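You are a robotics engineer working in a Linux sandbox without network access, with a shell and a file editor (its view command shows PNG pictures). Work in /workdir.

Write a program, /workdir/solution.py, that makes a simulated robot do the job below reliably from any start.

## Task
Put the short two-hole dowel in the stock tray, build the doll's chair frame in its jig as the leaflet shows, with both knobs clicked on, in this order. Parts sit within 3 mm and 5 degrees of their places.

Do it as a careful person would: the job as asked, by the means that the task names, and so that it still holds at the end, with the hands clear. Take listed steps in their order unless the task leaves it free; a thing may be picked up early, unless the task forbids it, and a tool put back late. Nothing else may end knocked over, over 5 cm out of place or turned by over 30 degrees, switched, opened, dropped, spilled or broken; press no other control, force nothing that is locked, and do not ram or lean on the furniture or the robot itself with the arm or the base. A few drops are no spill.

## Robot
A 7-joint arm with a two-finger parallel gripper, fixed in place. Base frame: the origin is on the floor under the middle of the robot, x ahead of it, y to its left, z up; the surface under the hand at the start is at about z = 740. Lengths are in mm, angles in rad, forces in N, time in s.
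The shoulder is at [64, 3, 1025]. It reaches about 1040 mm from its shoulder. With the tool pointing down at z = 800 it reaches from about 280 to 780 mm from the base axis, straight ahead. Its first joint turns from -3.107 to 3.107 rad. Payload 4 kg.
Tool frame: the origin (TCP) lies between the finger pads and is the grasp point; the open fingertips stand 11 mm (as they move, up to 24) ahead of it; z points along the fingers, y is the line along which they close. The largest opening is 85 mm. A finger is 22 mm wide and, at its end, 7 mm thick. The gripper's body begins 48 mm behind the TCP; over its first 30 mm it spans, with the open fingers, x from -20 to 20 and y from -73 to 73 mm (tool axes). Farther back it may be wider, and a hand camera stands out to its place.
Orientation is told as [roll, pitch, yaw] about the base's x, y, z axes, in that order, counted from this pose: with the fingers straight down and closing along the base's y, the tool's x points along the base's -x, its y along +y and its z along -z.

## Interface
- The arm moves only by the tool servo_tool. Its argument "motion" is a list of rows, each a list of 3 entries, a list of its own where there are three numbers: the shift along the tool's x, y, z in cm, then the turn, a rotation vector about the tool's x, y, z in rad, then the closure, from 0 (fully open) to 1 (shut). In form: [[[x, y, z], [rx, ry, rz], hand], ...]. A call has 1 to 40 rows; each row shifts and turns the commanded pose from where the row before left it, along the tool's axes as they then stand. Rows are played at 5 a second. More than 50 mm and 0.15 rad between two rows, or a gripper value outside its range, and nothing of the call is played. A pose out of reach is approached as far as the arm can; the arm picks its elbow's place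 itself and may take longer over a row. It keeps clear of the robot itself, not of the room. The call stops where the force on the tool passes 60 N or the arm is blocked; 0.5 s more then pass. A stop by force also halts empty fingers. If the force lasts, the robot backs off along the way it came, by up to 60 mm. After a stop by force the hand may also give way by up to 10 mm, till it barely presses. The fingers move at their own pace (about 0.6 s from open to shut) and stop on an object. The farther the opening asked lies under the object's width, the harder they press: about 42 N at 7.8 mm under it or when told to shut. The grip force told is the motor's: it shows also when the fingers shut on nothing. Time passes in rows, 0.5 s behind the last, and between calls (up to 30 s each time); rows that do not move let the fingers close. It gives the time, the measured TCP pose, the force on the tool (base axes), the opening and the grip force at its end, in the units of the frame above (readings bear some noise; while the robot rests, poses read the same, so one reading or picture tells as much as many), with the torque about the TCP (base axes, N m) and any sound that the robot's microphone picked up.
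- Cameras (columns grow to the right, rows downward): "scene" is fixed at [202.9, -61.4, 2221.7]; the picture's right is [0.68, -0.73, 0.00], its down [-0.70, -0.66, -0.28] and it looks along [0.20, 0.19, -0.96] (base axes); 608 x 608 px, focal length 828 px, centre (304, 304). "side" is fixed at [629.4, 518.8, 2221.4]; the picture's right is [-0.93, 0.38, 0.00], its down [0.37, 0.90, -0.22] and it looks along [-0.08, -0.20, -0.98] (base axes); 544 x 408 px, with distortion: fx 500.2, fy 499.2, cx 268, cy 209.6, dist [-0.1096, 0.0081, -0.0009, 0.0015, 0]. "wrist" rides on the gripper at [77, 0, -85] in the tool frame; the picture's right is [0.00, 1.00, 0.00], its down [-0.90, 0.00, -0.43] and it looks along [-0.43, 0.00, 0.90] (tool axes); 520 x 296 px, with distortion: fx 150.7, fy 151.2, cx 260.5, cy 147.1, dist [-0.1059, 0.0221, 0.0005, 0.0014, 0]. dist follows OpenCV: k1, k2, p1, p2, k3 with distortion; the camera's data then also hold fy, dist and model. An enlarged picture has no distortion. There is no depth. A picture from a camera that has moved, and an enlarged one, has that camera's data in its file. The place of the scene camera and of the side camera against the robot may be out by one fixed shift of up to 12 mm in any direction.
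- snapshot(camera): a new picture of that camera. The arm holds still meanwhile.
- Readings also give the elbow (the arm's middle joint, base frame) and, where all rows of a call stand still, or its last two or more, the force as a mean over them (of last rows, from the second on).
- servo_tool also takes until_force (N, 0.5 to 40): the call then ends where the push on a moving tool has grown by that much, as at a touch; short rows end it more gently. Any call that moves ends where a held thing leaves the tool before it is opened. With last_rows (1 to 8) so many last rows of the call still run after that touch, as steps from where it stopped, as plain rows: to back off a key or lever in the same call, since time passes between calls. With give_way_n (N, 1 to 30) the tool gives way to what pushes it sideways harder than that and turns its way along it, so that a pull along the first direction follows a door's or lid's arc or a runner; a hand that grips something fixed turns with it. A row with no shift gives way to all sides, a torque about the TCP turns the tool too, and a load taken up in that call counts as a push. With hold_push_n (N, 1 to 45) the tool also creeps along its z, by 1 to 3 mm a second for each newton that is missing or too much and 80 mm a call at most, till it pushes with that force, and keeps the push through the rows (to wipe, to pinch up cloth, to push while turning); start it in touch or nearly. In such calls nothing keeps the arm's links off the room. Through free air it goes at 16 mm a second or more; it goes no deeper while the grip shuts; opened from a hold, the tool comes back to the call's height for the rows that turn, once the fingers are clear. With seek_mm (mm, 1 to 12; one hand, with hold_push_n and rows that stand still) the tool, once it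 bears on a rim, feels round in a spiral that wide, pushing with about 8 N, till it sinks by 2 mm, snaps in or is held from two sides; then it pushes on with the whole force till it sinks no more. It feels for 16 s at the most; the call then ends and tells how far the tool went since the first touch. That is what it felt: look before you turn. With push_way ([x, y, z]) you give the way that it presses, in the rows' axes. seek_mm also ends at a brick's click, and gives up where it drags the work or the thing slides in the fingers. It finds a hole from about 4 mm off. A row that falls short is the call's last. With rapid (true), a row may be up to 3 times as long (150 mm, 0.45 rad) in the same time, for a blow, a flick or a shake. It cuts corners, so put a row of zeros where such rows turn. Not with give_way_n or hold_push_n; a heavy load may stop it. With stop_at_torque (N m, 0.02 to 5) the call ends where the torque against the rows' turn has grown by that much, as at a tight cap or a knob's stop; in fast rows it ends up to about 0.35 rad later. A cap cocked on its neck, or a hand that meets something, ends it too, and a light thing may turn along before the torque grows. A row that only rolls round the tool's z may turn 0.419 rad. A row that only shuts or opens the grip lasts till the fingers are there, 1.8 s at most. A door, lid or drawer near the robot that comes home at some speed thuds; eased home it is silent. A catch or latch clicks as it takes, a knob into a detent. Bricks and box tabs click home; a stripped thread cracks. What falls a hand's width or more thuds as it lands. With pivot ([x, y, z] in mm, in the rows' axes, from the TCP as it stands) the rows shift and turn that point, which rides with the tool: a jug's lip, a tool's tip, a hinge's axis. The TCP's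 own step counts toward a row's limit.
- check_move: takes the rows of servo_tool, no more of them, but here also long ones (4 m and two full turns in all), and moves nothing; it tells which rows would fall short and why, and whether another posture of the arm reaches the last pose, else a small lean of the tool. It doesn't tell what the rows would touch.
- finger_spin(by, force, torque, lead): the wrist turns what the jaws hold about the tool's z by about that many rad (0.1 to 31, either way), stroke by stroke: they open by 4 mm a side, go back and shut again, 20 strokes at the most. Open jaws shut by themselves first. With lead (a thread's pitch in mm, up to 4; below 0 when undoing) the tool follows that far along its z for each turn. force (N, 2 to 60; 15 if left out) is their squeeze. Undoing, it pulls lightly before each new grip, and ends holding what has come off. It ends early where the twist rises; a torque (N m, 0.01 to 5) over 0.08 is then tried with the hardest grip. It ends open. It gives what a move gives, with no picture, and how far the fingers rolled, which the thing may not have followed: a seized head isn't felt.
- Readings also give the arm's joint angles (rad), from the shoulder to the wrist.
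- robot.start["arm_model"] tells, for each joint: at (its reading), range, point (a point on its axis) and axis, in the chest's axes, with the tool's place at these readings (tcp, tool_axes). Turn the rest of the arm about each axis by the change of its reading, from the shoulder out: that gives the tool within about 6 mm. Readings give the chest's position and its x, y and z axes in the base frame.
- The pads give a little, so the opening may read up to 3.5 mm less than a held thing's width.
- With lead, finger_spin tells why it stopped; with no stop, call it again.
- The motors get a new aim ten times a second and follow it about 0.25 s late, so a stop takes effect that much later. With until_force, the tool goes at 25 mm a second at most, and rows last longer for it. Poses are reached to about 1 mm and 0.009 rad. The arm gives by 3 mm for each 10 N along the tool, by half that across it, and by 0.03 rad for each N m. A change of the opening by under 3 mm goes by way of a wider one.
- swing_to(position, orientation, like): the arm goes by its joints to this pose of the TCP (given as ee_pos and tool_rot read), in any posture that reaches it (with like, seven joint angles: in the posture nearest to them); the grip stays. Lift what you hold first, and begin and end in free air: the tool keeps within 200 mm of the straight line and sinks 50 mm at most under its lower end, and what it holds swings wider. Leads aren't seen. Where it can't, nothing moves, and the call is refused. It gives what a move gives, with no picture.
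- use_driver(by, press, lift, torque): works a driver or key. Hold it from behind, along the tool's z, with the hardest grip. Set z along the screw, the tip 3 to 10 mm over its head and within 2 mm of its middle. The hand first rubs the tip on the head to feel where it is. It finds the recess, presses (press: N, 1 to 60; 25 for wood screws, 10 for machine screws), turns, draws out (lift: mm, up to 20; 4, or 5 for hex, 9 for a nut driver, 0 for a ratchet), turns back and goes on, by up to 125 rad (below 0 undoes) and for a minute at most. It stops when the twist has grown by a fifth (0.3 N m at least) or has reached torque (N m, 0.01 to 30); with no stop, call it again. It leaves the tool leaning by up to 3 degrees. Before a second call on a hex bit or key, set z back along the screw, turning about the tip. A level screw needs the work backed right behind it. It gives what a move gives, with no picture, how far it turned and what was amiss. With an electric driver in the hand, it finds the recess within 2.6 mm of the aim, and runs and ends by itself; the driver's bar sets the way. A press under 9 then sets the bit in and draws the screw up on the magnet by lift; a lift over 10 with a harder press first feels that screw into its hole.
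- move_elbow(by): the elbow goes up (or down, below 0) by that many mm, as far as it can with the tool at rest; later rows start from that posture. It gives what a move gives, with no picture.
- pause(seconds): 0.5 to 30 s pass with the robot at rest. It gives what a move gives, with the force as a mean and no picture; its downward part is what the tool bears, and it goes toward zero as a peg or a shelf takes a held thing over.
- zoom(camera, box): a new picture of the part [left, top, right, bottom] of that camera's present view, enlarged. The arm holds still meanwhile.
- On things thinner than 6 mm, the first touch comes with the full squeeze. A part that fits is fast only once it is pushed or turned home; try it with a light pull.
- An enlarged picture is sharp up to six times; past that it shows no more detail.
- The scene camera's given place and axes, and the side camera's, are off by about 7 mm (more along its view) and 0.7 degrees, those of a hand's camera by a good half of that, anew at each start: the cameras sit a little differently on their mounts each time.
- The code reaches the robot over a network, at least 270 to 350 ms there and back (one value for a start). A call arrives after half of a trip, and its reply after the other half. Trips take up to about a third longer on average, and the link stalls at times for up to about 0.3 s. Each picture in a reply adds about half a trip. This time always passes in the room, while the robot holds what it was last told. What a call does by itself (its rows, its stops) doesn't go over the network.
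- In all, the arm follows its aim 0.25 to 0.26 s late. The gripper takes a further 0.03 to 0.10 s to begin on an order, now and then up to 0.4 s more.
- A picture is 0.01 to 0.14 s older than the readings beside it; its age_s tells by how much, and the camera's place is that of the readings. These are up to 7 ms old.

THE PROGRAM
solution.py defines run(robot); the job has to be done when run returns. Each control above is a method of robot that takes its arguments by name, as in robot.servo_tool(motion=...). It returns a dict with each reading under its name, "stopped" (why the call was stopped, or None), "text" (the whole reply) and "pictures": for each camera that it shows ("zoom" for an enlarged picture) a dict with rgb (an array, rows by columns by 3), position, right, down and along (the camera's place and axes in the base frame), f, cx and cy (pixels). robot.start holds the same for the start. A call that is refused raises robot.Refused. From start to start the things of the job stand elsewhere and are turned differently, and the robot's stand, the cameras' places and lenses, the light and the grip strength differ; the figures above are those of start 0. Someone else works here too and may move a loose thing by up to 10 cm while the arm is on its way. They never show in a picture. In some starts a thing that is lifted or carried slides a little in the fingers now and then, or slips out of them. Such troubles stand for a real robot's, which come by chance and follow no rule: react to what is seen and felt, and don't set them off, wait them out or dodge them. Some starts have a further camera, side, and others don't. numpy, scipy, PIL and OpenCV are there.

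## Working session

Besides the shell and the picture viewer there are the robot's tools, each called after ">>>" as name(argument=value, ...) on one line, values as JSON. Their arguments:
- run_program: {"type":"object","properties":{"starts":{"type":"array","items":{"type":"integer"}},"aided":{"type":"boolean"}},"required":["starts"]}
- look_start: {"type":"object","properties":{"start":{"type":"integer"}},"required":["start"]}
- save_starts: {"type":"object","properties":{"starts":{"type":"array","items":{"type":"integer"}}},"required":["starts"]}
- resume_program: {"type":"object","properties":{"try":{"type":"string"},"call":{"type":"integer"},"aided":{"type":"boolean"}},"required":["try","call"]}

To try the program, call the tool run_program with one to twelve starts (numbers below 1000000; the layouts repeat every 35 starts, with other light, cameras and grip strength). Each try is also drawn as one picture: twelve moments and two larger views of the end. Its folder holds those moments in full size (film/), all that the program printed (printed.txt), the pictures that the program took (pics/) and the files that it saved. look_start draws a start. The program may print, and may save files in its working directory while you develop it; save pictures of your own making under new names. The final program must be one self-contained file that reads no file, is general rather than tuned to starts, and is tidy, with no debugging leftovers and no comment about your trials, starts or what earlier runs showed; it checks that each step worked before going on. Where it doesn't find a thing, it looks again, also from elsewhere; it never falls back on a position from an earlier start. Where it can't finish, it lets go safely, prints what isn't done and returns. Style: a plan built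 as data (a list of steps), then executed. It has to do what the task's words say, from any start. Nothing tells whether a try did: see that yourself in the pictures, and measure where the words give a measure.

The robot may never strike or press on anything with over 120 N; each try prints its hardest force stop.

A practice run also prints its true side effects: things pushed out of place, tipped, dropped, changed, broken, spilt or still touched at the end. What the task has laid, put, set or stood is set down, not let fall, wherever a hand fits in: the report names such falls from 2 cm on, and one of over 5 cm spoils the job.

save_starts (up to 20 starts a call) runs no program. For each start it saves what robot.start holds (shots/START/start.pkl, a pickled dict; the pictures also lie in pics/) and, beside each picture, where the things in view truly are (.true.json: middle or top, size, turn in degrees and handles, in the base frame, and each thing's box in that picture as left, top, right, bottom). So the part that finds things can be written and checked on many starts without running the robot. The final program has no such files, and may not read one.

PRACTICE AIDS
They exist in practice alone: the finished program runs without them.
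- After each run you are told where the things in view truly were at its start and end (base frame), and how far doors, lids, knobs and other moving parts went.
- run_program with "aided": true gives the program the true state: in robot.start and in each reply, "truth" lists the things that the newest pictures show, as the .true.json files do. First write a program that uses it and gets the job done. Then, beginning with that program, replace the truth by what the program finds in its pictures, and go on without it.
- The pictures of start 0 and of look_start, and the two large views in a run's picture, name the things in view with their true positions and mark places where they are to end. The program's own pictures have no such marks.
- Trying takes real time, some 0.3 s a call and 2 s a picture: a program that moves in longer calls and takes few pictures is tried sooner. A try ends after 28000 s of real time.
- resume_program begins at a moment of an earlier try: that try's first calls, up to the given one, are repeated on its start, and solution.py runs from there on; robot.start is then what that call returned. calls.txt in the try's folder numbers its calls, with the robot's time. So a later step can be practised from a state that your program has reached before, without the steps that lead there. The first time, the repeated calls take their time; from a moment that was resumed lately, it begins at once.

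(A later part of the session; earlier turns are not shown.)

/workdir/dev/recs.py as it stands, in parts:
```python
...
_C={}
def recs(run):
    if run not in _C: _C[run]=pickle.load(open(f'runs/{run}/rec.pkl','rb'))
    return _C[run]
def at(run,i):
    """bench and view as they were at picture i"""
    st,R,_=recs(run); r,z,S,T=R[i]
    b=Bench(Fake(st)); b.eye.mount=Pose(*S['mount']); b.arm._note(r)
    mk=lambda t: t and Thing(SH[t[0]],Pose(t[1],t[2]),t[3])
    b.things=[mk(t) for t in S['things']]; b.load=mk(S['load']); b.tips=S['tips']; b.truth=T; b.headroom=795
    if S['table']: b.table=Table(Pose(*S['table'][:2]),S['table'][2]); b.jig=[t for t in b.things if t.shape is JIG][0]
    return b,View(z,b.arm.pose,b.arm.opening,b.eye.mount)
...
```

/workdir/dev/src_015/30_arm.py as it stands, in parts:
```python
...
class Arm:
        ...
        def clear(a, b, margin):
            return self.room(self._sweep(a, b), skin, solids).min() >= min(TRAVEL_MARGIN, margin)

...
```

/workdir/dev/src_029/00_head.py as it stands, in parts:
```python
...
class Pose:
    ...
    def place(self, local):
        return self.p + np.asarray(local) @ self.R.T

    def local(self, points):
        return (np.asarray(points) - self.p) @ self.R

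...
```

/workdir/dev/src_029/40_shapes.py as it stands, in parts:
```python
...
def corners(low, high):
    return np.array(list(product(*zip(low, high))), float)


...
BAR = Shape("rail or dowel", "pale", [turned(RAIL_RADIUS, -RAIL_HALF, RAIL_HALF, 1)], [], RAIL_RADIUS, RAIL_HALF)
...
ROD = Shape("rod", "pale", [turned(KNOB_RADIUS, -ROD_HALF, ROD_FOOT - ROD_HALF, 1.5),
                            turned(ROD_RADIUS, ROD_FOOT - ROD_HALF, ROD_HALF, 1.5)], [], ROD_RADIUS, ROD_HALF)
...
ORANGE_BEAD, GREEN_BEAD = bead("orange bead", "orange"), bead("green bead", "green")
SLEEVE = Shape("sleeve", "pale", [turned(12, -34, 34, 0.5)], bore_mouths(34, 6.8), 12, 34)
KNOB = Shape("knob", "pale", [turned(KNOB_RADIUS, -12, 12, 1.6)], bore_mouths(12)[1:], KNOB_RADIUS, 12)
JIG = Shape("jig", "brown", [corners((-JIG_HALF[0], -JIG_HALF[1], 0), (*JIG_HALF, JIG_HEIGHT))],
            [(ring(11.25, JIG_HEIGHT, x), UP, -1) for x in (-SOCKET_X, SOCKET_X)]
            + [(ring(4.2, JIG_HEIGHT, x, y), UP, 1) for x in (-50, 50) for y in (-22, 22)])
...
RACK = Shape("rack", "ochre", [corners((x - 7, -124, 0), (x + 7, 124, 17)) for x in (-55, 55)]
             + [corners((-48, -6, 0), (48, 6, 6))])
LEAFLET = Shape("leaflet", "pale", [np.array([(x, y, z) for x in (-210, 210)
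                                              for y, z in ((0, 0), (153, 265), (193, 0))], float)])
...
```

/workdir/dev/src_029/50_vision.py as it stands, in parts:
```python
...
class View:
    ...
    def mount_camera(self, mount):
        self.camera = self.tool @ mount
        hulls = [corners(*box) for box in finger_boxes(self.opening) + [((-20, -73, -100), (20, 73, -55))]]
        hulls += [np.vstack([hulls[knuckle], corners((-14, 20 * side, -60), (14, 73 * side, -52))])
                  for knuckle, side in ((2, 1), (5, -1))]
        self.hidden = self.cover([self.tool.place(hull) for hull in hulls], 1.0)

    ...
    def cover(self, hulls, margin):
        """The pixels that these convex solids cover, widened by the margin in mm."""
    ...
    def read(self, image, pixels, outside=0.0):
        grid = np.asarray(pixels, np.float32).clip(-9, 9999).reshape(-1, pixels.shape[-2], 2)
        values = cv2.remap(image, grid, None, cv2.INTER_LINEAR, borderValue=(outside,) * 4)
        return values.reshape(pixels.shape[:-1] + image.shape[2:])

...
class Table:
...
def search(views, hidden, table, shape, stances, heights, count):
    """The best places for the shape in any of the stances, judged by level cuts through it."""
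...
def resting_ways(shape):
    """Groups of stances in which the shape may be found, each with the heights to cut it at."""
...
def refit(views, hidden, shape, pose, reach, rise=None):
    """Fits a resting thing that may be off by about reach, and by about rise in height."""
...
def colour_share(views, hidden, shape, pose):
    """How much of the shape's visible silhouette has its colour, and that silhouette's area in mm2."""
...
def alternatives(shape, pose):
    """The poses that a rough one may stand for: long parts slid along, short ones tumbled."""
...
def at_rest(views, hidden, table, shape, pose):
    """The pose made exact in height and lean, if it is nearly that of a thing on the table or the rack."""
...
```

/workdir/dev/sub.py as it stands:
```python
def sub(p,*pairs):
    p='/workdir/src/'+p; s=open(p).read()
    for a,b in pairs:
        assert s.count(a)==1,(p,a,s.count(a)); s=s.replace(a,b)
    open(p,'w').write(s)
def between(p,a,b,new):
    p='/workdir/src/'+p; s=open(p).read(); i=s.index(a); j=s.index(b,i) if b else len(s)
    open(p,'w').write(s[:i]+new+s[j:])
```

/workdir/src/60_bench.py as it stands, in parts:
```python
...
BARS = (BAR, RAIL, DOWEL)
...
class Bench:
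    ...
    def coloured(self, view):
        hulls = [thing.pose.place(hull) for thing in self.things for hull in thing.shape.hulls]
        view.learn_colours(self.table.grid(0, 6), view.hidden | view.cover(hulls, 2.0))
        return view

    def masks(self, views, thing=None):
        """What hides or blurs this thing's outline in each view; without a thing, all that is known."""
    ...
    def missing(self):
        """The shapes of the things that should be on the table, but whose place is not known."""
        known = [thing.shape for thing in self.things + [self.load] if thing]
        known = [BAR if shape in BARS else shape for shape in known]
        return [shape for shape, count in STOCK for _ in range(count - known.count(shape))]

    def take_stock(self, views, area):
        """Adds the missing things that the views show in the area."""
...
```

```bash
cd /workdir && cat src/70_plan.py
```

```text
# ---------------------------------------------------------------- choosing grips

FINGER_GAP = 3.5  # between each open finger and the thing
LEAST_ROOM = 2.4
RAIL_PLAY = 0.025
LEEWAY = -0.025  # the play that a plan may lose on the way
LEAST_ABOVE_TABLE = 1.7
PICK_RISE = 80.0
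SLIDE_IN = 22.0  # the last stretch to a grip, along the pads
INNER_HOLE = (RAIL_RADIUS, 0, SOCKET_X)


@dataclass
class Grip:
    pose: Pose  # the thing's, in tool axes
    cost: float


@dataclass
class Hold(Way):
    """A way to have a gripped thing at a pose; the way's own pose is straight above that."""
    grip: Grip = None
    tool: Pose = None
    thing: Thing = None


def open_for(shape):
    return 2 * (shape.radius + FINGER_GAP)


def grip_pose(lean, roll, along, x, z):
    """A thing whose axis leans from the wrist towards the camera, and crosses the pads at (x, z)."""
    R = turn([0, np.pi - lean, 0]) @ turn(roll * UP)
    return Pose(np.array([x, 0, z]) - along * R[:, 2], R)


def grips_for(shape, purpose):
    """The grips worth trying, best first, to "fit" a thing in, to "move" it or to "drag" it."""
    final = purpose == "fit"
    if shape in BARS:
        leans, best_lean = (45, 60, 72, 82, 90, 98, 108, 120, 135), 90
        places = (75, -75, 100, -100, 115, -115, 128, -128) if purpose == "drag" else (
            0, -6, 6, -13, 13, -22, 22, -34, 34)
    elif shape is ROD:
        leans, best_lean, places = (55, 65, 75, 85, -65, -75), 70, (10, 20, 30, -10, -30, 75)
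    elif shape is KNOB:
        leans, best_lean, places = (0, 15, 30, 45, 60, 75, -15, -30), 20, (0, 3)
    else:
        leans, best_lean = (0, 15, 30, 42, 53, 60, 70, -40, -50), 45
        places = (8, 22, -8) if shape is SLEEVE else (0,)
    small = shape.half < 30
    if shape.half < 100 and not final:
        leans = (0, 15, 30, 45, 60, 75, 90, 120, -15, -25, -40, -60, -90, -120)
    rolls = (0, -8, 8, -16, 16, -21, 21, -26, 26, -34, 34) if shape is RAIL and final else (0,)
    pad_xs = (0,) + (-4.5, 4.5) * small + (-8, 8) * (small and not final)
    pad_zs = (9, 14, 17.5, 19.5, 22) + (20.7, 22.8, 24.3) * (shape in BARS and not final)
    grips = []
    for lean, roll, along, x, z in product(np.array(leans) * DEG, np.array(rolls) * DEG, places, pad_xs, pad_zs):
        pose = grip_pose(lean, roll, along, x, z)
        beyond = fingertip(2 * shape.radius) - z
        margin = min(beyond, 11 - abs(x)) if small else (
            beyond * abs(np.sin(lean)) + (5 if final else 7) * abs(np.cos(lean)))
        if margin < (4 if final else 2.9) or (shape is RAIL and final and not in_view(pose.place(INNER_HOLE))):
            continue
        cost = abs(lean - best_lean * DEG) + abs(roll) + abs(along - places[0]) / 60 + 5 / margin
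        if shape is ROD and final:  # only its two ends together tell how it sits in the fingers
            cost += sum(2 for end in (-ROD_HALF, ROD_HALF) if not in_view(pose.place(end * UP)))
        grips.append(Grip(pose, cost))
    if small and not final:  # being about as long as it is thick, it can be taken by its ends too
        grips += [Grip(Pose(np.array([x, 0, z]), frame_on([0, 1, 0])), 3 + abs(x) / 4)
                  for x, z in product((0, -5, 5, -9, 9, -12, 12), (16, 20, 24))]
    return sorted(grips, key=lambda grip: grip.cost)


def in_view(point):
    """Whether the camera sees a point, in tool axes, that is in line with the gap between the fingers."""
    return -60 * DEG < np.arctan2(point[0] - 77, point[2] + 85) < 13 * DEG


def likenesses(shape, pose, by_holes):
    """The poses in which a thing looks the same, or does so but for its holes."""
    ends = [pose] if shape in (ROD, KNOB) else [pose, pose @ END_FOR_END]
    if by_holes:
        return [end @ standing(roll) for end in ends for roll in (0, np.pi)]
    ends = [Pose(end.p, frame_on(end.axis, UP if abs(end.axis[2]) < 0.9 else None)) for end in ends]
    return [end @ standing(roll) for end in ends for roll in np.arange(0, 360, 4 if shape is RAIL else 10) * DEG]


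def roll_cost(shape, pose, wanted):
    """What it costs that a rail's holes do not point the wanted way."""
    return 4 * np.arccos(min(abs(pose.R[:, 0] @ wanted), 1)) if shape is RAIL else 0


def aligned(pose, goal, by_holes=False):
    """The likeness of the goal that a thing at this pose reaches by the least turn."""
    if by_holes:
        return min(likenesses(RAIL, goal, True), key=lambda other: length(rotvec_of(pose.R.T @ other.R)))
    return Pose(goal.p, frame_on(goal.axis * np.sign(goal.axis @ pose.axis), pose.R[:, 0]))


class Planner:
    """Finds grips with which a thing can be both picked up and put where it is wanted."""

    def __init__(self, bench):
        self.bench, self.arm = bench, bench.arm

    def holds(self, thing, grips, poses, rise, costs=None, play=0.0):
        """All clear ways, by straight descent, to have the thing in one of the grips at one of the poses.

        play is an angle by which the hand must be free to swing there; below 0 it eases the margins.
        """
        R = np.einsum("vij,gkj->gvik", [pose.R for pose in poses], [grip.pose.R for grip in grips])
        p = np.array([pose.p for pose in poses]) - np.einsum("gvij,gj->gvi", R, [grip.pose.p for grip in grips])
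        skin, solids = hand_skin(open_for(thing.shape)), self.bench.solids(thing)
        skin[:, 3] += play * length(skin[:, :3])
        g, v = np.nonzero((R[..., 2, 2] < -0.03) & (np.abs(R[..., 2, 1]) < 0.6))
        p, R = p[g, v], R[g, v]
        lowest = p[:, 2] + (R[:, 2] @ skin[:, :3].T - skin[:, 3]).min(1) - self.bench.table.pose.p[2]
        room = np.where(lowest > (0 if thing.shape in BARS else LEAST_ABOVE_TABLE), np.inf, 0.0)
        room[length(p + R @ self.arm.kin.wrist_in_tool - self.arm.kin.shoulder) > self.arm.kin.reach] = 0
        for shift in (0 * UP, SLIDE_IN * way_out(R), rise / 2 * UP, rise * UP):
            keep = room > LEAST_ROOM
            room[keep] = np.minimum(room[keep], clearance((p + shift)[keep], R[keep], skin, solids))
        g, v, p, R, room, lowest = (values[room > LEAST_ROOM] for values in (g, v, p, R, room, lowest))
        if not len(g):
            return []
        heights = np.array([rise, rise / 2, 0])[:, None] * UP
        found = self.arm.postures(p[:, None] + heights, np.repeat(R[:, None], 3, axis=1))
        if not found:
            return []
        arm_room = self.arm.forearm_room(np.array([q[-1] for _, q, _ in found]), solids)
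        extra = 8 / room + 1.2 * np.abs(R[:, 2, 1]) + (LEAST_ABOVE_TABLE - lowest).clip(0)
        extra += 0 if costs is None else np.array(costs)[v]
        return [Hold(Pose(p[i] + rise * UP, R[i]), q[0], cost + extra[i], grips[g[i]], Pose(p[i], R[i]), thing)
                for (i, q, cost), free in zip(found, arm_room) if free > 15]

    def picks(self, thing, purpose, targets, rise, costs=None):
        """The ways to pick the thing up for one of the targets, with the cost of the whole move."""
        grips, by_holes = grips_for(thing.shape, purpose), thing.shape is RAIL and purpose == "fit"
        poses = likenesses(thing.shape, thing.pose, by_holes)
        askew = [roll_cost(thing.shape, pose, thing.pose.R[:, 0]) for pose in poses]
        batch = max(3000 // max(len(poses), len(targets)), 8)
        found = []
        for first in range(0, len(grips), batch):
            if found and min(pick.cost for pick in found) < grips[first].cost + 2.5:
                break
            picks = self.holds(thing, grips[first:first + batch], poses, PICK_RISE, askew)
            usable = list({id(pick.grip): pick.grip for pick in picks}.values())
            puts = self.holds(thing, usable, targets, rise, costs, RAIL_PLAY * by_holes) if usable else []
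            for grip in usable:
                ends = [put for put in puts if put.grip is grip]
                postures, prices = np.array([put.posture for put in ends]), [put.cost for put in ends]
                for pick in (pick for pick in picks if ends and pick.grip is grip):
                    pick.cost += grip.cost + np.min(prices + EFFORT * self.arm.effort(postures, pick.posture))
                    found.append(pick)
        return found

    def drag(self, bar):
        """A shift along the table that brings a hemmed-in bar's middle into the clear, and the grips for it."""
        solids, along = self.bench.solids(bar), np.linspace(0, 1, 12)[:, None]
        shifts = Table(Pose(np.zeros(3), self.bench.table.pose.R), np.array([160, 160])).grid(0, 8).reshape(-1, 3)

        def rooms(points):
            return np.array([solid.distance(points).min(-1) for solid in solids]) - RAIL_RADIUS

        axis = bar.pose.place(np.linspace(-RAIL_HALF, RAIL_HALF, 21)[:, None] * UP)
        passing = rooms(axis + (shifts[:, None] * along)[:, :, None])
        safe = (passing.min(2) >= np.minimum(passing[..., 0] - 0.5, 5)).all(0)
        safe &= self.bench.table.carries(bar.pose.p + shifts, 50)
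        gain = np.minimum(rooms(axis[8:13] + shifts[:, None]).min(0), 28) - length(shifts) / 25
        picks = self.holds(bar, grips_for(bar.shape, "drag"), likenesses(bar.shape, bar.pose, False), PICK_RISE)
        picks = sorted(picks, key=lambda pick: pick.cost + pick.grip.cost)[:40]
        skin = hand_skin(open_for(bar.shape))
        for shift in shifts[safe][np.argsort(-gain[safe])][:20]:
            paths = [(pick.tool.p + shift * along, np.tile(pick.tool.R, (len(along), 1, 1))) for pick in picks]
            clear = [pick for pick, (p, R) in zip(picks, paths) if clearance(p, R, skin, solids).min() > LEAST_ROOM]
            if clear:
                return shift, clear
        return None, []

    def free_places(self, thing):
        """Poses for a thing on a clear and handy part of the table, and what each one costs."""
        table, shape = self.bench.table, thing.shape
        spots = Table(table.pose, table.half - 60).grid(0, 35).reshape(-1, 3)
        solids = self.bench.solids(thing)
        outward = azimuth_of(self.bench.jig.pose.p - self.arm.kin.shoulder)
        stances = [(lying(outward + change * DEG, shape.radius), 0) for change in range(0, 180, 30)]
        if shape is ROD:
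            stances = [(lying(outward + change * DEG, 9), 0) for change in range(0, 360, 60)]
        elif shape.half < 100:
            stances = [(standing(0, shape.half), 0)] + [(stance, 4) for stance, _ in stances[::3]]
        places = []
        for stance, penalty in stances:
            along = np.linspace(-shape.half, shape.half, 9)[:, None] * stance.axis
            points = spots[:, None] + stance.p + along
            room = np.min([solid.distance(points).min(1) for solid in solids], axis=0) - shape.radius
            cost = (penalty + 60 / room.clip(1, 70) + np.abs(length(spots - self.arm.kin.shoulder) - 600) / 150
                    + length(spots - thing.pose.p) / 600)
            cost[~table.carries(points, 30).all(1) | (room < 14)] = np.inf
            places += [(stance.shifted(spots[i]), cost[i]) for i in np.argsort(cost)[:2] if np.isfinite(cost[i])]
        places = [(pose, cost + roll_cost(shape, pose, UP))
                  for place, cost in places for pose in likenesses(shape, place, False)]
        if not places:
            raise Trouble("there is no free place on the table")
        return zip(*places)
```

```bash
cd /workdir && cat src/80_job.py
```

```text
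# ---------------------------------------------------------------- the job

@dataclass(frozen=True)
class Step:
    text: str
    shape: Shape
    how: str  # "lay" in the tray, "stand" in a socket, "thread" on the rods or "click" on a tip
    side: int  # -1 or 1 for one of the rods, 0 for both or neither
    foot: float  # how high above the table the part's underside comes to rest

    @property
    def depth(self):
        """How far the part sinks from where it first meets the tray, socket or rod."""
        return {"lay": TRAY_HEIGHT, "stand": JIG_HEIGHT}.get(self.how, TIP_HEIGHT) - self.foot

    @property
    def rise(self):
        """How high above its seat the part is brought in."""
        return {"lay": PICK_RISE, "stand": ROD_HALF + 45}.get(self.how, self.depth + 28)


def both(text, shape, how, foot):
    return [Step(text % which, shape, how, side, foot) for which, side in (("first", -1), ("second", 1))]


STACK = SOCKET_FLOOR + np.cumsum([ROD_FOOT, 25, 22, 68, 22])
TIP_HEIGHT = SOCKET_FLOOR + 2 * ROD_HALF

PLAN = [
    Step("put the two-hole dowel in the stock tray", DOWEL, "lay", 0, TRAY_FLOOR),
    *both("stand the %s rod in the jig", ROD, "stand", SOCKET_FLOOR),
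    Step("thread the lower rail on by its inner holes", RAIL, "thread", 0, STACK[0]),
    *both("thread the %s orange bead on", ORANGE_BEAD, "thread", STACK[1]),
    *both("thread the %s sleeve on", SLEEVE, "thread", STACK[2]),
    *both("thread the %s green bead on", GREEN_BEAD, "thread", STACK[3]),
    Step("thread the upper rail on by its inner holes", RAIL, "thread", 0, STACK[4]),
    *both("click the %s knob on", KNOB, "click", TIP_HEIGHT - KNOB_BORE),
]

SQUEEZE = 9.0  # how far under a thing's width the opening is asked
ATTEMPTS = 10
STROKES = 6
TRAY_PLAY = 21  # how far the dowel can roll to either side in the tray
PROBES = [(0, 0), (0, 0), (0, 1), (0, -1), (1, 0), (-1, 0), (0, 2), (0, -2)]  # across and along the pads


class Builder:
    """Carries out the steps."""

    def __init__(self, robot):
        self.bench = Bench(robot)
        self.arm, self.eye = self.bench.arm, self.bench.eye
        self.planner = Planner(self.bench)
        self.tips = {}  # where the tips of the standing rods were last seen
        self.taken_from = None  # where the load was picked up
        self.tried = []  # the poses from which the hand has reached for this step's part
        self.awkward = None  # a load that has given trouble before
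        self.engaged = False  # whether the load is in its socket or on its rod
        self.delivered = False  # whether the step's part has been let go at its seat

    # ---- where things go

    def tray(self):
        self.bench.search_for(TRAY)
        if not self.bench.loose(TRAY):
            raise Trouble("the tray was not found")
        return self.bench.loose(TRAY)[0]

    def seat(self, step):
        base = self.tray() if step.how == "lay" else self.bench.jig
        if step.shape in BARS:
            return base.pose @ lying(0, step.foot + RAIL_RADIUS)
        return base.pose @ standing(0, step.foot + step.shape.half).shifted([step.side * SOCKET_X, 0, 0])

    def seats(self, step):
        return likenesses(step.shape, self.seat(step), step.shape is RAIL)

    def entry(self, step):
        """The part's pose where it first meets the tray, socket or rod."""
        pose = self.seat(step).shifted(step.depth * UP)
        if step.how in ("lay", "stand"):
            return pose
        if step.side:
            return Pose(np.append(self.tips[step.side][:2], pose.p[2]), pose.R)
        middle, span = (self.tips[1] + self.tips[-1]) / 2, self.tips[1] - self.tips[-1]
        return lying(azimuth_of(span), 0).shifted(np.append(middle[:2], pose.p[2]))

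    # ---- picking up

    def fetch(self, step):
        """Picks up a part for the step, or else moves one to a better place."""
        bench = self.bench
        if step.shape in BARS:
            bench.search_for(BAR)
            bench.tell_bars_apart()
        elif not bench.loose(step.shape):
            bench.search_for(step.shape)
        parts = bench.loose(step.shape)
        if not parts:
            bench.find_again(bench.loose(BAR))
            raise Trouble("no %s was found" % step.shape.name)
        picks = [pick for part in parts for pick in self.planner.picks(part, "fit", self.seats(step), step.rise)]
        if picks:
            return self.pick_up(picks, step.shape is RAIL)
        if not any(self.relocate(part) for part in parts):
            bench.find_again(parts)
            raise Trouble("the %s cannot be gripped where it lies" % step.shape.name)
        raise Trouble("the %s had to be moved first" % step.shape.name)

    def relocate(self, part):
        """Carries a part to a better place, or drags a bar there by its end; tells whether it could."""
        places, costs = self.planner.free_places(part)
        picks = self.planner.picks(part, "move", places, PICK_RISE, costs)
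        if picks:
            self.pick_up(picks)
            self.set_aside()
        elif part.shape in BARS:
            shift, picks = self.planner.drag(part)
            if picks:
                self.take_hold(picks)
                self.arm.feel(self.arm.aim.shifted(shift + 0.5 * UP), force=6, step=3)
                self.leave_on_table()
        return bool(picks)

    def pick_up(self, picks, by_holes=False):
        pick = self.take_hold(picks, by_holes)
        mouths = [pick.thing.pose.place(curve.mean(0)) for curve, _, _ in pick.thing.shape.marks]
        for rack in self.bench.loose(RACK):
            if mouths and rack.distance(np.array(mouths)).min() < 5:
                self.work_loose(rack)
        self.arm.move(self.arm.aim.shifted(20 * UP), pick.pose, step=12)
        self.check_load()

    def take_hold(self, picks, by_holes=False):
        """Grips a thing in one of these ways, and returns that way."""
        bench, arm = self.bench, self.arm
        arm.grip(open_for(picks[0].thing.shape))
        for pick, pose in product(picks, self.tried):
            pick.cost += 3 * (length(pick.pose.p - pose.p) < 25 and length(rotvec_of(pose.R.T @ pick.pose.R)) < 0.5)
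        pick = bench.travel(picks)
        self.tried.append(pick.pose)
        thing = pick.thing
        arm.rest()
        bench.confirm(thing)
        pose = aligned(pick.tool @ pick.grip.pose, thing.pose, by_holes)
        if not self.planner.holds(thing, [pick.grip], [pose], PICK_RISE, play=LEEWAY):
            raise Trouble("seen from close by, the %s needs another grip" % thing.shape.name)
        tool = pose @ pick.grip.pose.inverse()
        arm.move(tool.shifted(45 * UP))
        out = way_out(tool.R)
        if not arm.feel(tool.shifted(SLIDE_IN * out), tool.shifted(6 * out), force=5, step=4):
            arm.feel(tool, force=4, step=1.2)
        if length(arm.pose.p - tool.p) > 2.6 or bench.seen_to_be_gone(thing):
            arm.move(arm.aim.shifted(SLIDE_IN * out), pick.pose)
            bench.find_again([thing] + bench.gone_from_view(but=thing))
            raise Trouble("the %s did not come between the fingers" % thing.shape.name)
        arm.grip(thing.shape.least_width - SQUEEZE)
        held = arm.pose.inverse() @ (thing.pose if thing.shape is RAIL else pose)
        bench.things.remove(thing)
        self.taken_from = thing.pose.p
        bench.load = Thing(BAR if thing.shape is DOWEL else thing.shape, held.shifted([0, -held.p[1], 0]))
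        self.check_load()
        return pick

    def work_loose(self, rack):
        """Lifts the load a little. If the rack has caught in one of its holes, rolls it off stroke by stroke."""
        bench, arm, load = self.bench, self.arm, self.bench.load
        tool, pose = arm.aim, arm.pose @ load.pose
        axis = pose.axis * np.sign(np.cross(pose.axis, UP) @ (rack.pose.p - pose.p))
        points = bench.table.around(pose.p, 200).grid(RACK_TOP, 2).reshape(-1, 3)
        points = points[rack.distance(points) < 4]
        for stroke in range(STROKES):
            before = self.eye.shoot(WHOLE_PICTURE)
            arm.move(arm.aim.shifted(14 * UP), step=3)
            if not rides_along(before, self.eye.shoot(WHOLE_PICTURE), points, bench.masks([before], rack)[0]):
                return
            arm.move(arm.aim.shifted(-14 * UP), step=3)
            arm.grip(open_for(load.shape))
            back, forth = (tool.swung(pose.p, side * 20 * DEG * axis) for side in (-1, 1))
            arm.feel(back.shifted(5.5 * stroke * np.cross(axis, UP)), force=6, step=4)
            arm.grip(0)
            arm.feel(forth.shifted(5.5 * (stroke + 1) * np.cross(axis, UP)), force=10, step=1)
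            self.check_load()
        self.leave_on_table()
        raise Trouble("the %s is caught on the rack" % load.shape.name)

    def holding(self):
        load = self.bench.load
        return load and load.shape.least_width - 4.5 < self.arm.opening < 2 * load.shape.radius + 2.5

    def check_load(self):
        if not self.holding():
            raise Trouble("the %s is not in the fingers" % self.bench.load.shape.name)

    def measure_load(self):
        """Finds how the part sits in the fingers, from pictures of what tells most about it."""
        self.check_load()
        load, tool = self.bench.load, self.arm.pose
        pose = tool @ load.pose
        views = [self.eye.close_up(pose.place(np.vstack(load.shape.hulls)), 8)]
        spots = {ROD: (-ROD_HALF + 13,), RAIL: (SOCKET_X, -SOCKET_X)}.get(load.shape, ())
        views += [self.eye.close_up(pose.place(z * UP), 24) for z in spots]
        found = fit_held(views, load.shape, pose)
        if found.support < 0.5:
            raise Trouble("the %s cannot be made out in the fingers" % load.shape.name)
        load.pose = tool.inverse() @ found.pose
        if angle_between(found.pose.axis, pose.axis) > 10 * DEG:
            raise Trouble("the %s has swung in the fingers" % load.shape.name)

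    # ---- putting down

    def carry_to(self, poses, rise, costs=None):
        """Brings the load straight above one of the poses, and returns that one."""
        load = self.bench.load
        raised = [pose.shifted(3 * UP) for pose in poses]
        hold = self.bench.travel(self.planner.holds(load, [Grip(load.pose, 0)], raised, rise - 3, costs, LEEWAY))
        self.arm.rest()
        self.check_load()
        return (hold.tool @ load.pose).shifted(-3 * UP)

    def tool_for(self, pose, by_holes=False):
        """The tool's pose that brings the load to this pose."""
        load = self.bench.load
        return aligned(self.arm.pose @ load.pose, pose, by_holes) @ load.pose.inverse()

    def let_go(self, rise):
        """Opens the fingers and draws them up."""
        self.arm.grip(open_for(self.bench.load.shape))
        self.bench.load, self.engaged = None, False
        tool = self.arm.aim
        clear = tool.shifted(SLIDE_IN * way_out(tool.R))
        self.arm.move(clear, Pose(np.append(clear.p[:2], tool.p[2] + rise), tool.R), step=15)

    def leave_on_table(self):
        """Lets go of the load, and looks where it has come to rest."""
        thing = Thing(self.bench.load.shape, self.arm.pose @ self.bench.load.pose)
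        self.let_go(PICK_RISE)
        self.bench.find_again([thing])

    def set_aside(self):
        """Sets the load down on a clear part of the table."""
        places, costs = self.planner.free_places(self.bench.load)
        tool = self.tool_for(self.carry_to(places, PICK_RISE, costs))
        if not self.arm.feel(tool.shifted(6 * UP), force=4, step=4):
            self.arm.feel(tool.shifted(-15 * UP), force=3, step=1)
        self.leave_on_table()

    def fit_in(self, step):
        """Brings the load to its seat and lets go of it there."""
        self.carry_to(self.seats(step), step.rise)
        if step.how == "lay":
            self.bench.confirm(self.tray())
        if not any(self.enter(step, probe) for probe in PROBES):
            self.arm.move(self.tool_for(self.seat(step), step.shape is RAIL).shifted(step.rise * UP))
            self.awkward = self.bench.load
            raise Trouble("the %s did not go in" % step.shape.name)
        if step.how != "click":
            self.sink(step)
        self.delivered = True
        self.let_go(step.rise)

    def enter(self, step, probe):
        """Measures the load beside its way in and feels it past the mouth, or to its click; tells whether it went."""
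        arm, jig, by_holes = self.arm, self.bench.jig.pose, step.shape is RAIL
        above = self.tool_for(self.entry(step), by_holes).shifted(18 * UP)
        towards_robot = jig.R[:, 1] * np.sign(jig.local(arm.kin.shoulder)[1])
        arm.move(above, above.shifted(30 * towards_robot * (step.how in ("thread", "click"))))
        self.measure_load()
        offset = frame_on(UP, arm.pose.R[:, 1]) @ (*probe, 0) * (1.8 if step.how == "stand" else 2.6)
        tool = self.tool_for(self.entry(step), by_holes).shifted(offset)
        arm.move(tool.shifted(14 * UP), tool.shifted(5 * UP))
        weight, depth = arm.force[2], {RAIL: 7, KNOB: KNOB_BORE + 9}.get(step.shape, 12)
        touched = arm.feel(tool.shifted(-depth * UP), force=7, step=1.5)
        blocked = touched and arm.pose.p[2] > tool.p[2] - 0.7 * depth
        if step.how == "click":
            blocked = not arm.heard_a_click()
        elif step.shape in BARS and not blocked:  # a bar that rests on one end swings at a very light push
            arm.rest(5)
            blocked = arm.force[2] > weight + 1.3
        self.engaged = not blocked
        self.check_load()
        if blocked:
            arm.move(tool.shifted(10 * UP), step=5)
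        else:
            self.bench.load.pose = self.bench.load.pose.shifted(-offset @ tool.R)
        return not blocked

    def sink(self, step):
        """Lowers the load to its seat. Where it binds, it is rocked until it has righted itself."""
        arm, load = self.arm, self.bench.load
        tool = self.tool_for(self.seat(step), step.shape is RAIL)
        for force in (5, 5, 6, 8, 10, 12):
            bound = (arm.feel(tool.shifted(6 * UP), force=force, step=4)
                     or arm.feel(tool.shifted(-10 * UP), force=force, step=1.2))
            self.check_load()
            if not bound or arm.pose.p[2] < tool.p[2] + (4 if force < 6 else min(14, step.depth / 3)):
                return
            pose = arm.pose @ load.pose
            if step.shape is RAIL:
                arm.rock(pose.p, pose.axis, 4.5 * DEG)
            arm.rock(pose.p, arm.pose.R[:, 1], 2.5 * DEG)
        raise Trouble("the %s binds" % step.shape.name)

    def press_home(self, step):
        """Presses on a knob that has not clicked yet, with the shut fingertips."""
        arm = self.arm
        arm.grip(0)
        above = self.entry(step).p + (KNOB.half + fingertip(0) + 25) * UP
        poses = [Pose(above, hand_frame(heading, 0)) for heading in np.arange(0, 360, 30) * DEG]
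        self.bench.go_to_one_of(poses, np.zeros(len(poses)))
        start = arm.aim
        arm.feel(start.shifted(-50 * UP), force=20, step=2)
        arm.move(start)
        arm.grip(open_for(KNOB))
        if not arm.heard_a_click():
            print("%s: no click was heard" % step.text)

    # ---- checking

    def inspect(self, step):
        """Looks whether the step's part is in its seat, from a second side if the first leaves doubt."""
        bench = self.bench
        part = Thing(BAR if step.how == "lay" else step.shape, self.seat(step), fixed=True)
        bench.things.append(part)
        for slant in (40, 25) if step.how == "click" else (0, 35):
            if step.how == "lay":
                bench.look_from(part.pose.p, 260, slant * DEG, azimuth_of(part.pose.axis) + np.pi / 2)
            else:
                bench.look_at_frame(slant * DEG)
            pose = bench.seen_in_place(part, 0.6, TRAY_PLAY if step.how == "lay" else 0)
            if pose:
                return pose
        bench.things.remove(part)
        return None

    def see_tips(self, step, part):
        """Measures where the rods' tips are, now that the step's part stands at this pose."""
        if step.how in ("lay", "click"):
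            return
        jig = self.bench.jig.pose
        for side in {step.side, *self.tips} - {0}:
            if step.foot == STACK[-1]:  # the upper rail leaves too little of them to see, but holds them
                self.tips[side] = part.p + side * SOCKET_X * part.axis * np.sign(part.axis @ jig.R[:, 0])
                continue
            foot = jig @ standing(0, SOCKET_FLOOR).shifted([side * SOCKET_X, 0, 0])
            view = self.eye.close_up(foot.place(ROD_TIP.hulls[0]), 10)
            found = fit([view], ROD_TIP, foot, np.array([0.2, 0.2, 0.2, 0.02, 0.02, 0]), 5)
            self.tips[side] = (found.pose if found.support > 0.6 else foot).place(2 * ROD_HALF * UP)

    # ---- one step from start to end

    def carry_out(self, step):
        self.arm.sounds, self.tried = [], []
        for _ in range(ATTEMPTS):
            try:
                return self.attempt(step)
            except Trouble as why:
                print("%s: %s" % (step.text, why))
        raise Trouble("all attempts to %s failed" % step.text)

    def attempt(self, step):
        if self.bench.load:
            self.recover(step)
        if not self.delivered:
            if not self.bench.load:
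                self.fetch(step)
            self.fit_in(step)
        if step.how == "click" and not self.arm.heard_a_click():
            self.press_home(step)
        seen = self.inspect(step)
        self.delivered = False
        if not seen:
            self.look_for_lost(step, self.seat(step).p)
            raise Trouble("the %s was not in its place" % step.shape.name)
        self.see_tips(step, seen)

    def recover(self, step):
        """Frees the hand of a load that is lost or stuck, or that has been tried twice in this grip."""
        load = self.bench.load
        self.arm.settle()
        if self.engaged or not self.holding():
            place, seat = self.arm.pose.place(load.pose.p), self.seat(step).p
            self.delivered = length((place - seat)[:2]) < 15
            self.let_go(max(30, (seat[2] + step.rise if self.delivered else TABLE_Z + 100) - place[2]))
            if not self.delivered:
                self.look_for_lost(step, place)
        elif load is self.awkward:
            self.set_aside()
            self.look_for_lost(step, self.taken_from)
        self.awkward = load

    def look_for_lost(self, step, place):
        """Looks for a part that went astray between its pick and the place, and for the tray it was bound for."""
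        self.bench.search_for(step.shape, (place + self.taken_from) / 2)
        if step.how == "lay":
            self.bench.find_again(self.bench.loose(TRAY))

    def stand_down(self):
        """Sets down whatever is still in the fingers: on a clear place or, failing that, straight below."""
        with suppress(Trouble):
            if self.holding() and not self.engaged:
                self.set_aside()
        with suppress(Trouble):
            if self.holding():
                self.arm.feel(self.arm.aim.shifted((TABLE_Z - self.arm.aim.p[2]) * UP), force=4, step=3)
                self.let_go(PICK_RISE)


def run(robot):
    builder, remaining = Builder(robot), list(PLAN)
    try:
        builder.bench.survey()
        while remaining:
            builder.carry_out(remaining[0])
            remaining.pop(0)
    except Exception as why:
        print("Stopped: %s. Not done: %s." % (why, "; ".join(step.text for step in remaining)))
        builder.stand_down()
```

```bash
cd /workdir && cat dev/stock.py; echo ------; cat /tmp/t7.py; echo -----; cat dev/log.py; echo -----; cat dev/sub.py; cat dev/build.sh; ls runs | tail -30; df -h . | tail -1
```

```text
"""re-run take_stock on recorded surveys"""
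exec(open('/workdir/dev/recs.py').read())
for run in sys.argv[1:]:
    R=recs(run)[1]; n=next(i for i,r in enumerate(R) if len(r[2]['things'])>2); b,_=at(run,n)
    T={(t['name'],tuple(t['centre'])):t for r in R[:n] for t in r[3] or [] if 'centre' in t}; T=list(T.values())
    b.things=[t for t in b.things if t.shape in (JIG,LEAFLET)]; V=[at(run,i)[1] for i in range(n)]
    for v in V: v.mount_camera(b.eye.mount); b.coloured(v)
    t0=time.time(); b.take_stock(V,b.table)
    E=[(t.shape.name,err(T,t.shape,t.pose.p)) for t in b.things if t.shape.radius]
    print(run,'%.0fs'%(time.time()-t0),'missing',[s.name for s in b.missing()],[t.shape.name for t in b.things if t.shape in BARS],[(a,e) for a,e in E if e is None or length(e)>3],flush=True); _C.clear()
------
exec(open('/workdir/dev/recs.py').read())
run='029_start219'; b,_=at(run,11); true=np.array([554,-8,753.])
print('local',b.table.pose.local(true),b.table.half)
for ids in (range(11),range(11,17)):
    V=[b.coloured(at(run,i)[1]) for i in ids]
    for v in V: v.mount_camera(b.eye.mount)
    H=b.masks(V); table=b.table; x,y=table.half
    for name,top in (('now',table.pose.place(corners((14-x,-y,0),(x-14,y-14,0)))),('raised',table.pose.place(corners((14-x,-y,0),(x-14,y-14,25)))),('wide',table.pose.place(corners((14-x,-y-40,0),(x-14,y-14,0))))):
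        E=[m|(1-v.cover([top],0)) for v,m in zip(V,H)]
        for st,hs in resting_ways(BAR)[:1]:
            for s,p in search(V,E,Table(table.pose,table.half+20),BAR,st,hs,4):
                f=max([refit(V,H,BAR,refit(V,H,BAR,q,9).pose,4) for q in alternatives(BAR,p)],key=lambda o:o.count*(o.support-.6))
                print(ids,name,'%.2f'%s,table.pose.local(p.p).round(),'sup %.2f n%d'%(f.support,f.count),(f.pose.p-true).round(),'col %.2f'%colour_share(V,H,BAR,f.pose)[0])
v=V[-1]; sheet([np.uint8(255*np.dstack([v.colours['pale']]*3)),v.rgb,np.uint8(255*np.dstack([V[2].colours['pale']]*3)),V[2].rgb],2)
-----

# ---- development logging
import pickle as _pk, time as _time, traceback as _tb, functools as _ft
np.set_printoptions(precision=1, suppress=True, linewidth=200)
_LOG = []; _REC = []; _D = [0]; _T = [0.0]; _CALL = [0]
def _l(*a): _LOG.append('%6.1f #%-4d %s%s' % (_T[0], _CALL[0], '  ' * _D[0], ' '.join(str(x) for x in a)))
class _Proxy:
    def __init__(s, r): s.r = r; s.start = r.start; s.Refused = r.Refused; s.truth = None
    def __getattr__(s, n):
        f = getattr(s.r, n)
        def g(**k):
            try: r = f(**k)
            except s.r.Refused as e:
                _l('REFUSED', n, e); raise
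            _CALL[0] += 1; _T[0] = r.get('t', _T[0])
            if 'truth' in r: s.truth = r['truth']
            o = {a: b for a, b in k.items() if a not in ('motion', 'like', 'position', 'orientation', 'box', 'camera')}
            if n in ('zoom', 'snapshot'): _l('.', n, 'rec', len(_REC))
            else:
                ex = {a: b for a, b in r.items() if a not in ('t','ee_pos','tool_rot','ft_force','mean force','wrist_torque','grip_width','gripper_force','joint angles','stopped','text','pictures','truth','elbow','chest position','chest axes') and not a.startswith('joints allow')}
                _l('.', n, len(k.get('motion', [])), o or '', np.array(r['ee_pos']), 'F', np.array(r.get('mean force', r['ft_force'])), 'w', r['grip_width'], r['gripper_force'], r['stopped'] or '', ex or '')
                if r['stopped'] or ex: _TXT.append((_CALL[0], r['text']))
            return r
        return g
_TXT = []
def _show(x):
    if isinstance(x, Fit): return 'Fit(%s ax%s sup %.2f n%d)' % (x.pose.p, (x.pose.axis * 100), x.support, x.count)
    if isinstance(x, Thing): return '<%s %s>' % (x.shape.name, x.pose.p)
    if isinstance(x, Step): return x.text
    if isinstance(x, Shape): return x.name
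    if isinstance(x, Hold):
        G = x.grip.pose
        return 'Hold(lean %.0f roll %.0f p%s tilt %.0f yroll %.0f cost %.1f q%s)' % (np.degrees(np.arctan2(G.axis[0], -G.axis[2])), np.degrees(np.arcsin(G.R[1, 0])), G.p, np.degrees(np.arccos(-x.tool.R[2, 2])), np.degrees(np.arcsin(x.tool.R[2, 1])), x.cost, x.posture)
    if isinstance(x, Pose): return 'Pose(%s ax%s)' % (x.p, x.axis * 100)
    if isinstance(x, (list, tuple)): return '[%s]' % ', '.join(_show(y) for y in x) if len(x) < 4 else '[%d]' % len(x)
    if isinstance(x, (bool, np.bool_, int, float, np.ndarray, str)): return str(x)
    return ''
def _wrap(owner, name):
    f = owner[name] if isinstance(owner, dict) else getattr(owner, name)
    def g(*a, **k):
        _l('>', name, *[_show(x) for x in a]); _D[0] += 1; t0 = _time.process_time()
        try:
            r = f(*a, **k)
        except Trouble as e:
            _D[0] -= 1; _l('!', name, e); raise
        except Exception:
            _D[0] -= 1; _l('!!', name, _tb.format_exc()[-900:]); raise
        _D[0] -= 1; t0 = _time.process_time() - t0
        if r is not None or t0 > 3: _l('<', name, _show(r), 'cpu %.0f' % t0 if t0 > 3 else '')
        return r
    if isinstance(owner, dict): owner[name] = g
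    else: setattr(owner, name, g)
for _n, _f in list(vars(Builder).items()):
    if callable(_f) and not isinstance(_f, staticmethod) and not _n.startswith('_') and _n not in ('seats', 'seat', 'rise', 'entry', 'tray', 'holding', 'check_load', 'tool_for', 'depth'): _wrap(Builder, _n)
for _n in ('travel', 'survey', 'take_stock', 'find_again', 'gone_from_view', 'measure', 'search_for', 'confirm'): _wrap(Bench, _n)
_fit = fit
def fit(views, shape, pose, *a, **k):
    r = _fit(views, shape, pose, *a, **k)
    if shape is ROD_TIP: _l('tip', 0, round(r.support, 2), r.count, r.pose.place(2 * ROD_HALF * UP) - pose.place(2 * ROD_HALF * UP))
    return r
_wrap(Planner, 'picks'); _wrap(globals(), 'fit_held')
_B = []
_init = Builder.__init__
def _i(self, robot): _init(self, robot); _B.append(self)
Builder.__init__ = _i
def _state(b):
    P = lambda t: t and (t.shape.name, t.pose.p.copy(), t.pose.R.copy(), t.fixed)
    return dict(things=[P(t) for t in b.things], load=P(b.load), mount=(b.eye.mount.p, b.eye.mount.R), table=b.table and (b.table.pose.p.copy(), b.table.pose.R, b.table.half), tips=dict(_B[0].tips), call=_CALL[0])
def _sh(self, box):
    r = self.robot.zoom(camera="wrist", box=(np.tile(self.size, 2) * box).tolist())
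    z = r["pictures"]["zoom"]
    _REC.append(({k: v for k, v in self.arm.reply.items() if k not in ('pictures', 'text')}, z, _state(_B[0].bench), r.get('truth')))
    return View(z, self.arm.pose, self.arm.opening, self.mount)
Eye.shoot = _sh
_run = run
def run(robot):
    try: _run(_Proxy(robot))
    except Exception: print(_tb.format_exc()[-900:])
    finally:
        open('log.txt', 'w').write('\n'.join(_LOG) + '\n')
        open('texts.txt', 'w').write('\n'.join('#%d %s' % t for t in _TXT) + '\n')
        _pk.dump((robot.start, _REC, _state(_B[0].bench)), open('rec.pkl', 'wb'))
        print('t', _T[0], 'calls', _CALL[0], 'pics', len(_REC))
-----
def sub(p,*pairs):
    p='/workdir/src/'+p; s=open(p).read()
    for a,b in pairs:
        assert s.count(a)==1,(p,a,s.count(a)); s=s.replace(a,b)
    open(p,'w').write(s)
def between(p,a,b,new):
    p='/workdir/src/'+p; s=open(p).read(); i=s.index(a); j=s.index(b,i) if b else len(s)
    open(p,'w').write(s[:i]+new+s[j:])
cd /workdir; if [ "$1" = final ]; then cat src/*.py > solution.py; else cat src/*.py dev/log.py > solution.py; fi; python -m py_compile solution.py && wc -l solution.py
026_start19
026_start4
026_start7
026_start9
027_start18
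027_start19
028_start21
028_start22
028_start23
028_start24
028_start25
028_start26
028_start27
028_start28
028_start30
028_start31
028_start32
028_start34
029_start208
029_start210
029_start211
029_start212
029_start213
029_start214
029_start215
029_start216
029_start217
029_start218
029_start219
029_start220
/dev/vda        252G  6.5G   75G   8% /
```

```bash
cd /workdir && cat > /tmp/e1.py <<'EOF'
exec(open('/workdir/dev/sub.py').read())
between('50_vision.py','def locate(views',None,'''def best_match(views, hidden, table, area, shape, overhang, least):
    """The pose that matches the shape best and better than least, up to overhang beyond the table's front."""
    x, y = table.half
    top = table.pose.place(corners((14 - x, -y - overhang, 0), (x - 14, y - 14, 0)))  # clear of the walls
    elsewhere = [mask | (1 - view.cover([top], 0)) for view, mask in zip(views, hidden)]
    area, best = Table(area.pose, area.half + 20), None
    for stances, heights in resting_ways(shape):
        for score, rough in search(views, elsewhere, area, shape, stances, heights, 4 if shape.radius else 1):
            if score + 1 <= least and shape is not RACK:
                break
            if shape is JIG:
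                return rough if score > 0.3 else None
            if shape is RACK:
                return refit(views, hidden, shape, rough, 6).pose
            matches = [refit(views, hidden, shape, refit(views, hidden, shape, pose, 9).pose, 4)
                       for pose in alternatives(shape, rough)]
            match = max(matches, key=lambda option: option.count * (option.support - 0.6))
            if (score + match.support > least and match.count > 14 and match.support > 0.6
                    and colour_share(views, hidden, shape, match.pose)[0] > 0.4):
                best, least = match.pose, score + match.support
    return best


def locate(views, hidden, table, area, shape):
    """The shape's pose in an area of the table, or None. What shows against the floor must match more clearly."""
    pose = best_match(views, hidden, table, area, shape, overhang=0, least=1.2)
    if not pose and shape.radius:
        pose = best_match(views, hidden, table, area, shape, overhang=40, least=1.4)
    return pose and at_rest(views, hidden, table, shape, pose)
''')
EOF
python /tmp/e1.py && sh dev/build.sh && cat dev/recs.py | head -50
cat > dev/ghost.py <<'EOF'
"""take stock, then look for one more of each part: nothing should be found"""
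exec(open('/workdir/dev/recs.py').read())
for run in sys.argv[1:]:
    R=recs(run)[1]; n=next(i for i,r in enumerate(R) if len(r[2]['things'])>2); b,_=at(run,n)
    b.things=[t for t in b.things if t.shape in (JIG,LEAFLET)]; V=[at(run,i)[1] for i in range(n)]
    for v in V: v.mount_camera(b.eye.mount); b.coloured(v)
    t0=time.time(); b.take_stock(V,b.table)
    out=[]
    H=b.masks(V)
    for s in (BAR,ROD,ORANGE_BEAD,GREEN_BEAD,SLEEVE,KNOB):
        p=best_match(V,H,b.table,b.table,s,40,1.4)
        if p: out.append((s.name,b.table.pose.local(p.p).round()))
    print(run,'%.0fs'%(time.time()-t0),'missing',[s.name for s in b.missing()],[t.shape.name for t in b.things if t.shape in BARS],'ghosts',out,flush=True); _C.clear()
EOF
python dev/ghost.py 029_start219 029_start208
```

```text
2070 solution.py
exec(open('/workdir/dev/common.py').read())
SH={s.name:s for s in list(globals().values()) if isinstance(s,Shape)}
class Fake:
    def __init__(s,st): s.start=st
_C={}
def recs(run):
    if run not in _C: _C[run]=pickle.load(open(f'runs/{run}/rec.pkl','rb'))
    return _C[run]
def at(run,i):
    """bench and view as they were at picture i"""
    st,R,_=recs(run); r,z,S,T=R[i]
    b=Bench(Fake(st)); b.eye.mount=Pose(*S['mount']); b.arm._note(r)
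    mk=lambda t: t and Thing(SH[t[0]],Pose(t[1],t[2]),t[3])
    b.things=[mk(t) for t in S['things']]; b.load=mk(S['load']); b.tips=S['tips']; b.truth=T; b.headroom=795
    if S['table']: b.table=Table(Pose(*S['table'][:2]),S['table'][2]); b.jig=[t for t in b.things if t.shape is JIG][0]
    return b,View(z,b.arm.pose,b.arm.opening,b.eye.mount)
def believed(b): return b.things+([Thing(b.load.shape,b.arm.pose@b.load.pose)] if b.load else [])
if __name__=='__main__' and sys.argv[0].endswith('recs.py'):
    run=sys.argv[1]; ims=[]; s=float(os.environ.get('S',1))
    for i in sys.argv[2:]:
        b,v=at(run,int(i)); im=draw(v,[] if os.environ.get('RAW') else believed(b),s); cv2.putText(im,i,(4,16),0,.6,(255,255,0),2); ims.append(im)
    sheet(ims,int(os.environ.get('C',2 if s>1 else 3)))
def show(v,shape,pose,hid=None,s=1.5,w=0.7):
    im=draw(v,[],s); P,n,t,d,_=edges(v,shape,pose,w,v.hidden if hid is None else hid); u=v.project(pose.place(P)); miss=np.sum(n*(t-u),1)
    for a,m,k in zip((u+.5)*s-.5,miss,d): cv2.circle(im,tuple(a.round().astype(int)),1,(0,0,255) if k<=.3 else (0,200,0) if abs(m)<1.5 else (255,0,0),-1)
    return im
def measured(run):
    import re
    L=open(f'runs/{run}/log.txt').read().split('\n'); out=[]
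    for a,b in zip(L,L[1:]):
        m=re.search(r'> measure +<(.*?) \[(.*?)\]',a)
        if m and 'rec' in b: out.append((int(b.split()[-1]),m[1],np.array(m[2].split(),float)))
    return out
NAME={'tray':'tray inside','rack':'rest','rod':'rod','sleeve':'sleeve','knob':'end knob','orange bead':'bead','green bead':'bead','rail':'four','dowel':'two','rail or dowel':'hole'}
def err(T,shape,p):
    T=[t for t in T or [] if NAME.get(shape.name,'?') in t['name']]
    return min((p-t.get('centre',t.get('top')) for t in T),key=length).round(1) if T else None
def held(run,ids,prior=None,draw_it=True):
    b,_=at(run,ids[0]); V=[at(run,i)[1] for i in ids]; P=b.arm.pose@(prior or b.load.pose); t0=time.time()
    f=fit_held(V,b.load.shape,P); G0=b.arm.pose.inverse()@P; G=b.arm.pose.inverse()@f.pose
    w=rotvec_of(G.R@G0.R.T)/DEG
    print(run,ids,b.load.shape.name,'sup %.2f n%d'%(f.support,f.count),'dp(tool)',G.p-G0.p,'swing %.1f roll %.1f'%(w[1],w@G0.axis),'p',G.p,'err',err(b.truth,b.load.shape,f.pose.p),'%.1fs'%(time.time()-t0))
    return [show(v,b.load.shape,f.pose,s=1) for v in V]
def final(run,pos=None):
    """Builder in the run's last state, with the arm as in the last logged reply"""
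    st,R,S=recs(run); B=Builder(Fake(st)); b=B.bench; b.eye.mount=Pose(*S['mount']); b.arm._note(R[-1][0])
    mk=lambda t: t and Thing(SH[t[0]],Pose(t[1],t[2]),t[3])
    b.things=[mk(t) for t in S['things']]; b.load=mk(S['load']); B.tips=S['tips']; b.headroom=795
    b.table=Table(Pose(*S['table'][:2]),S['table'][2]); b.jig=[t for t in b.things if t.shape is JIG][0]
    return B
029_start219 109s missing [] ['rail', 'rail', 'dowel'] ghosts []
029_start208 89s missing [] ['rail', 'dowel', 'rail'] ghosts []
```

```bash
cd /workdir && (python dev/ghost.py 029_start210 029_start211 029_start212 029_start213 029_start214 029_start215 029_start216 029_start217 029_start218 029_start220 028_start21 028_start22 028_start23 028_start24 028_start25 028_start26 028_start27 028_start28 028_start30 028_start31 028_start32 028_start34 > /tmp/ghost.txt 2>&1 &) ; for r in runs/02[6789]_*; do n=$(grep -c REFUSED $r/log.txt); [ $n -gt 0 ] && echo $r $n; done; grep -n -B6 -A3 REFUSED runs/029_start216/log.txt | cut -c1-220 | awk 'NR<=14'; grep REFUSED runs/02[6789]_*/log.txt | sed 's/.*REFUSED//' | cut -c1-300 | sort | uniq -c
```

```text
runs/026_start11 5
runs/026_start12 1
runs/026_start14 3
runs/026_start15 1
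runs/026_start17 1
runs/026_start19 2
runs/026_start7 1
runs/028_start22 1
runs/028_start23 1
runs/028_start25 1
runs/028_start26 4
runs/028_start27 1
runs/028_start30 1
runs/028_start31 1
runs/028_start32 4
runs/028_start34 1
runs/029_start210 18
runs/029_start213 1
runs/029_start215 13
runs/029_start216 11
runs/029_start218 3
runs/029_start220 1
781- 830.0 #324          < travel  
782- 831.5 #325          . servo_tool 3  [378.2 402.2 932.3] F [-0.1  0.3 -0.1] w 33.2 0.0  
783- 831.5 #326          . zoom rec 83
784- 831.5 #326          > travel  [428]
785- 835.3 #327            . servo_tool 5  [398.2 382.3 931.8] F [ 0.1 -0.3  0. ] w 33.2 0.0  
786- 837.0 #328            . swing_to 0  [404.  387.2 991.4] F [-0.7  0.4  0.1] w 33.2 0.0  
787: 837.0 #328            REFUSED swing_to it found no way there; nothing moved
788- 841.9 #329            . swing_to 0  [ 307.   691.3 1068.6] F [-0.4 -0.3 -0.1] w 33.2 0.2  
789: 841.9 #329            REFUSED swing_to it found no way there; nothing moved
790- 848.6 #330            . swing_to 0  [  81.1  665.5 1134.7] F [0.2 0.1 1.1] w 33.2 0.1  
791- 854.6 #331            . swing_to 0  [ 157.6  517.7 1182.9] F [ 0.2 -0.6 -0.6] w 33.2 0.1  
792- 856.7 #332            . swing_to 0  [158.3 538.1 966.7] F [ 0.4  0.3 -0.1] w 33.2 0.0  
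--
943- 988.3 #392          . servo_tool 9  [685.3 352.3 845.5] F [ 0.3  0.1 -0.7] w 25.5 31.0  
     76  swing_to it found no way there; nothing moved
```

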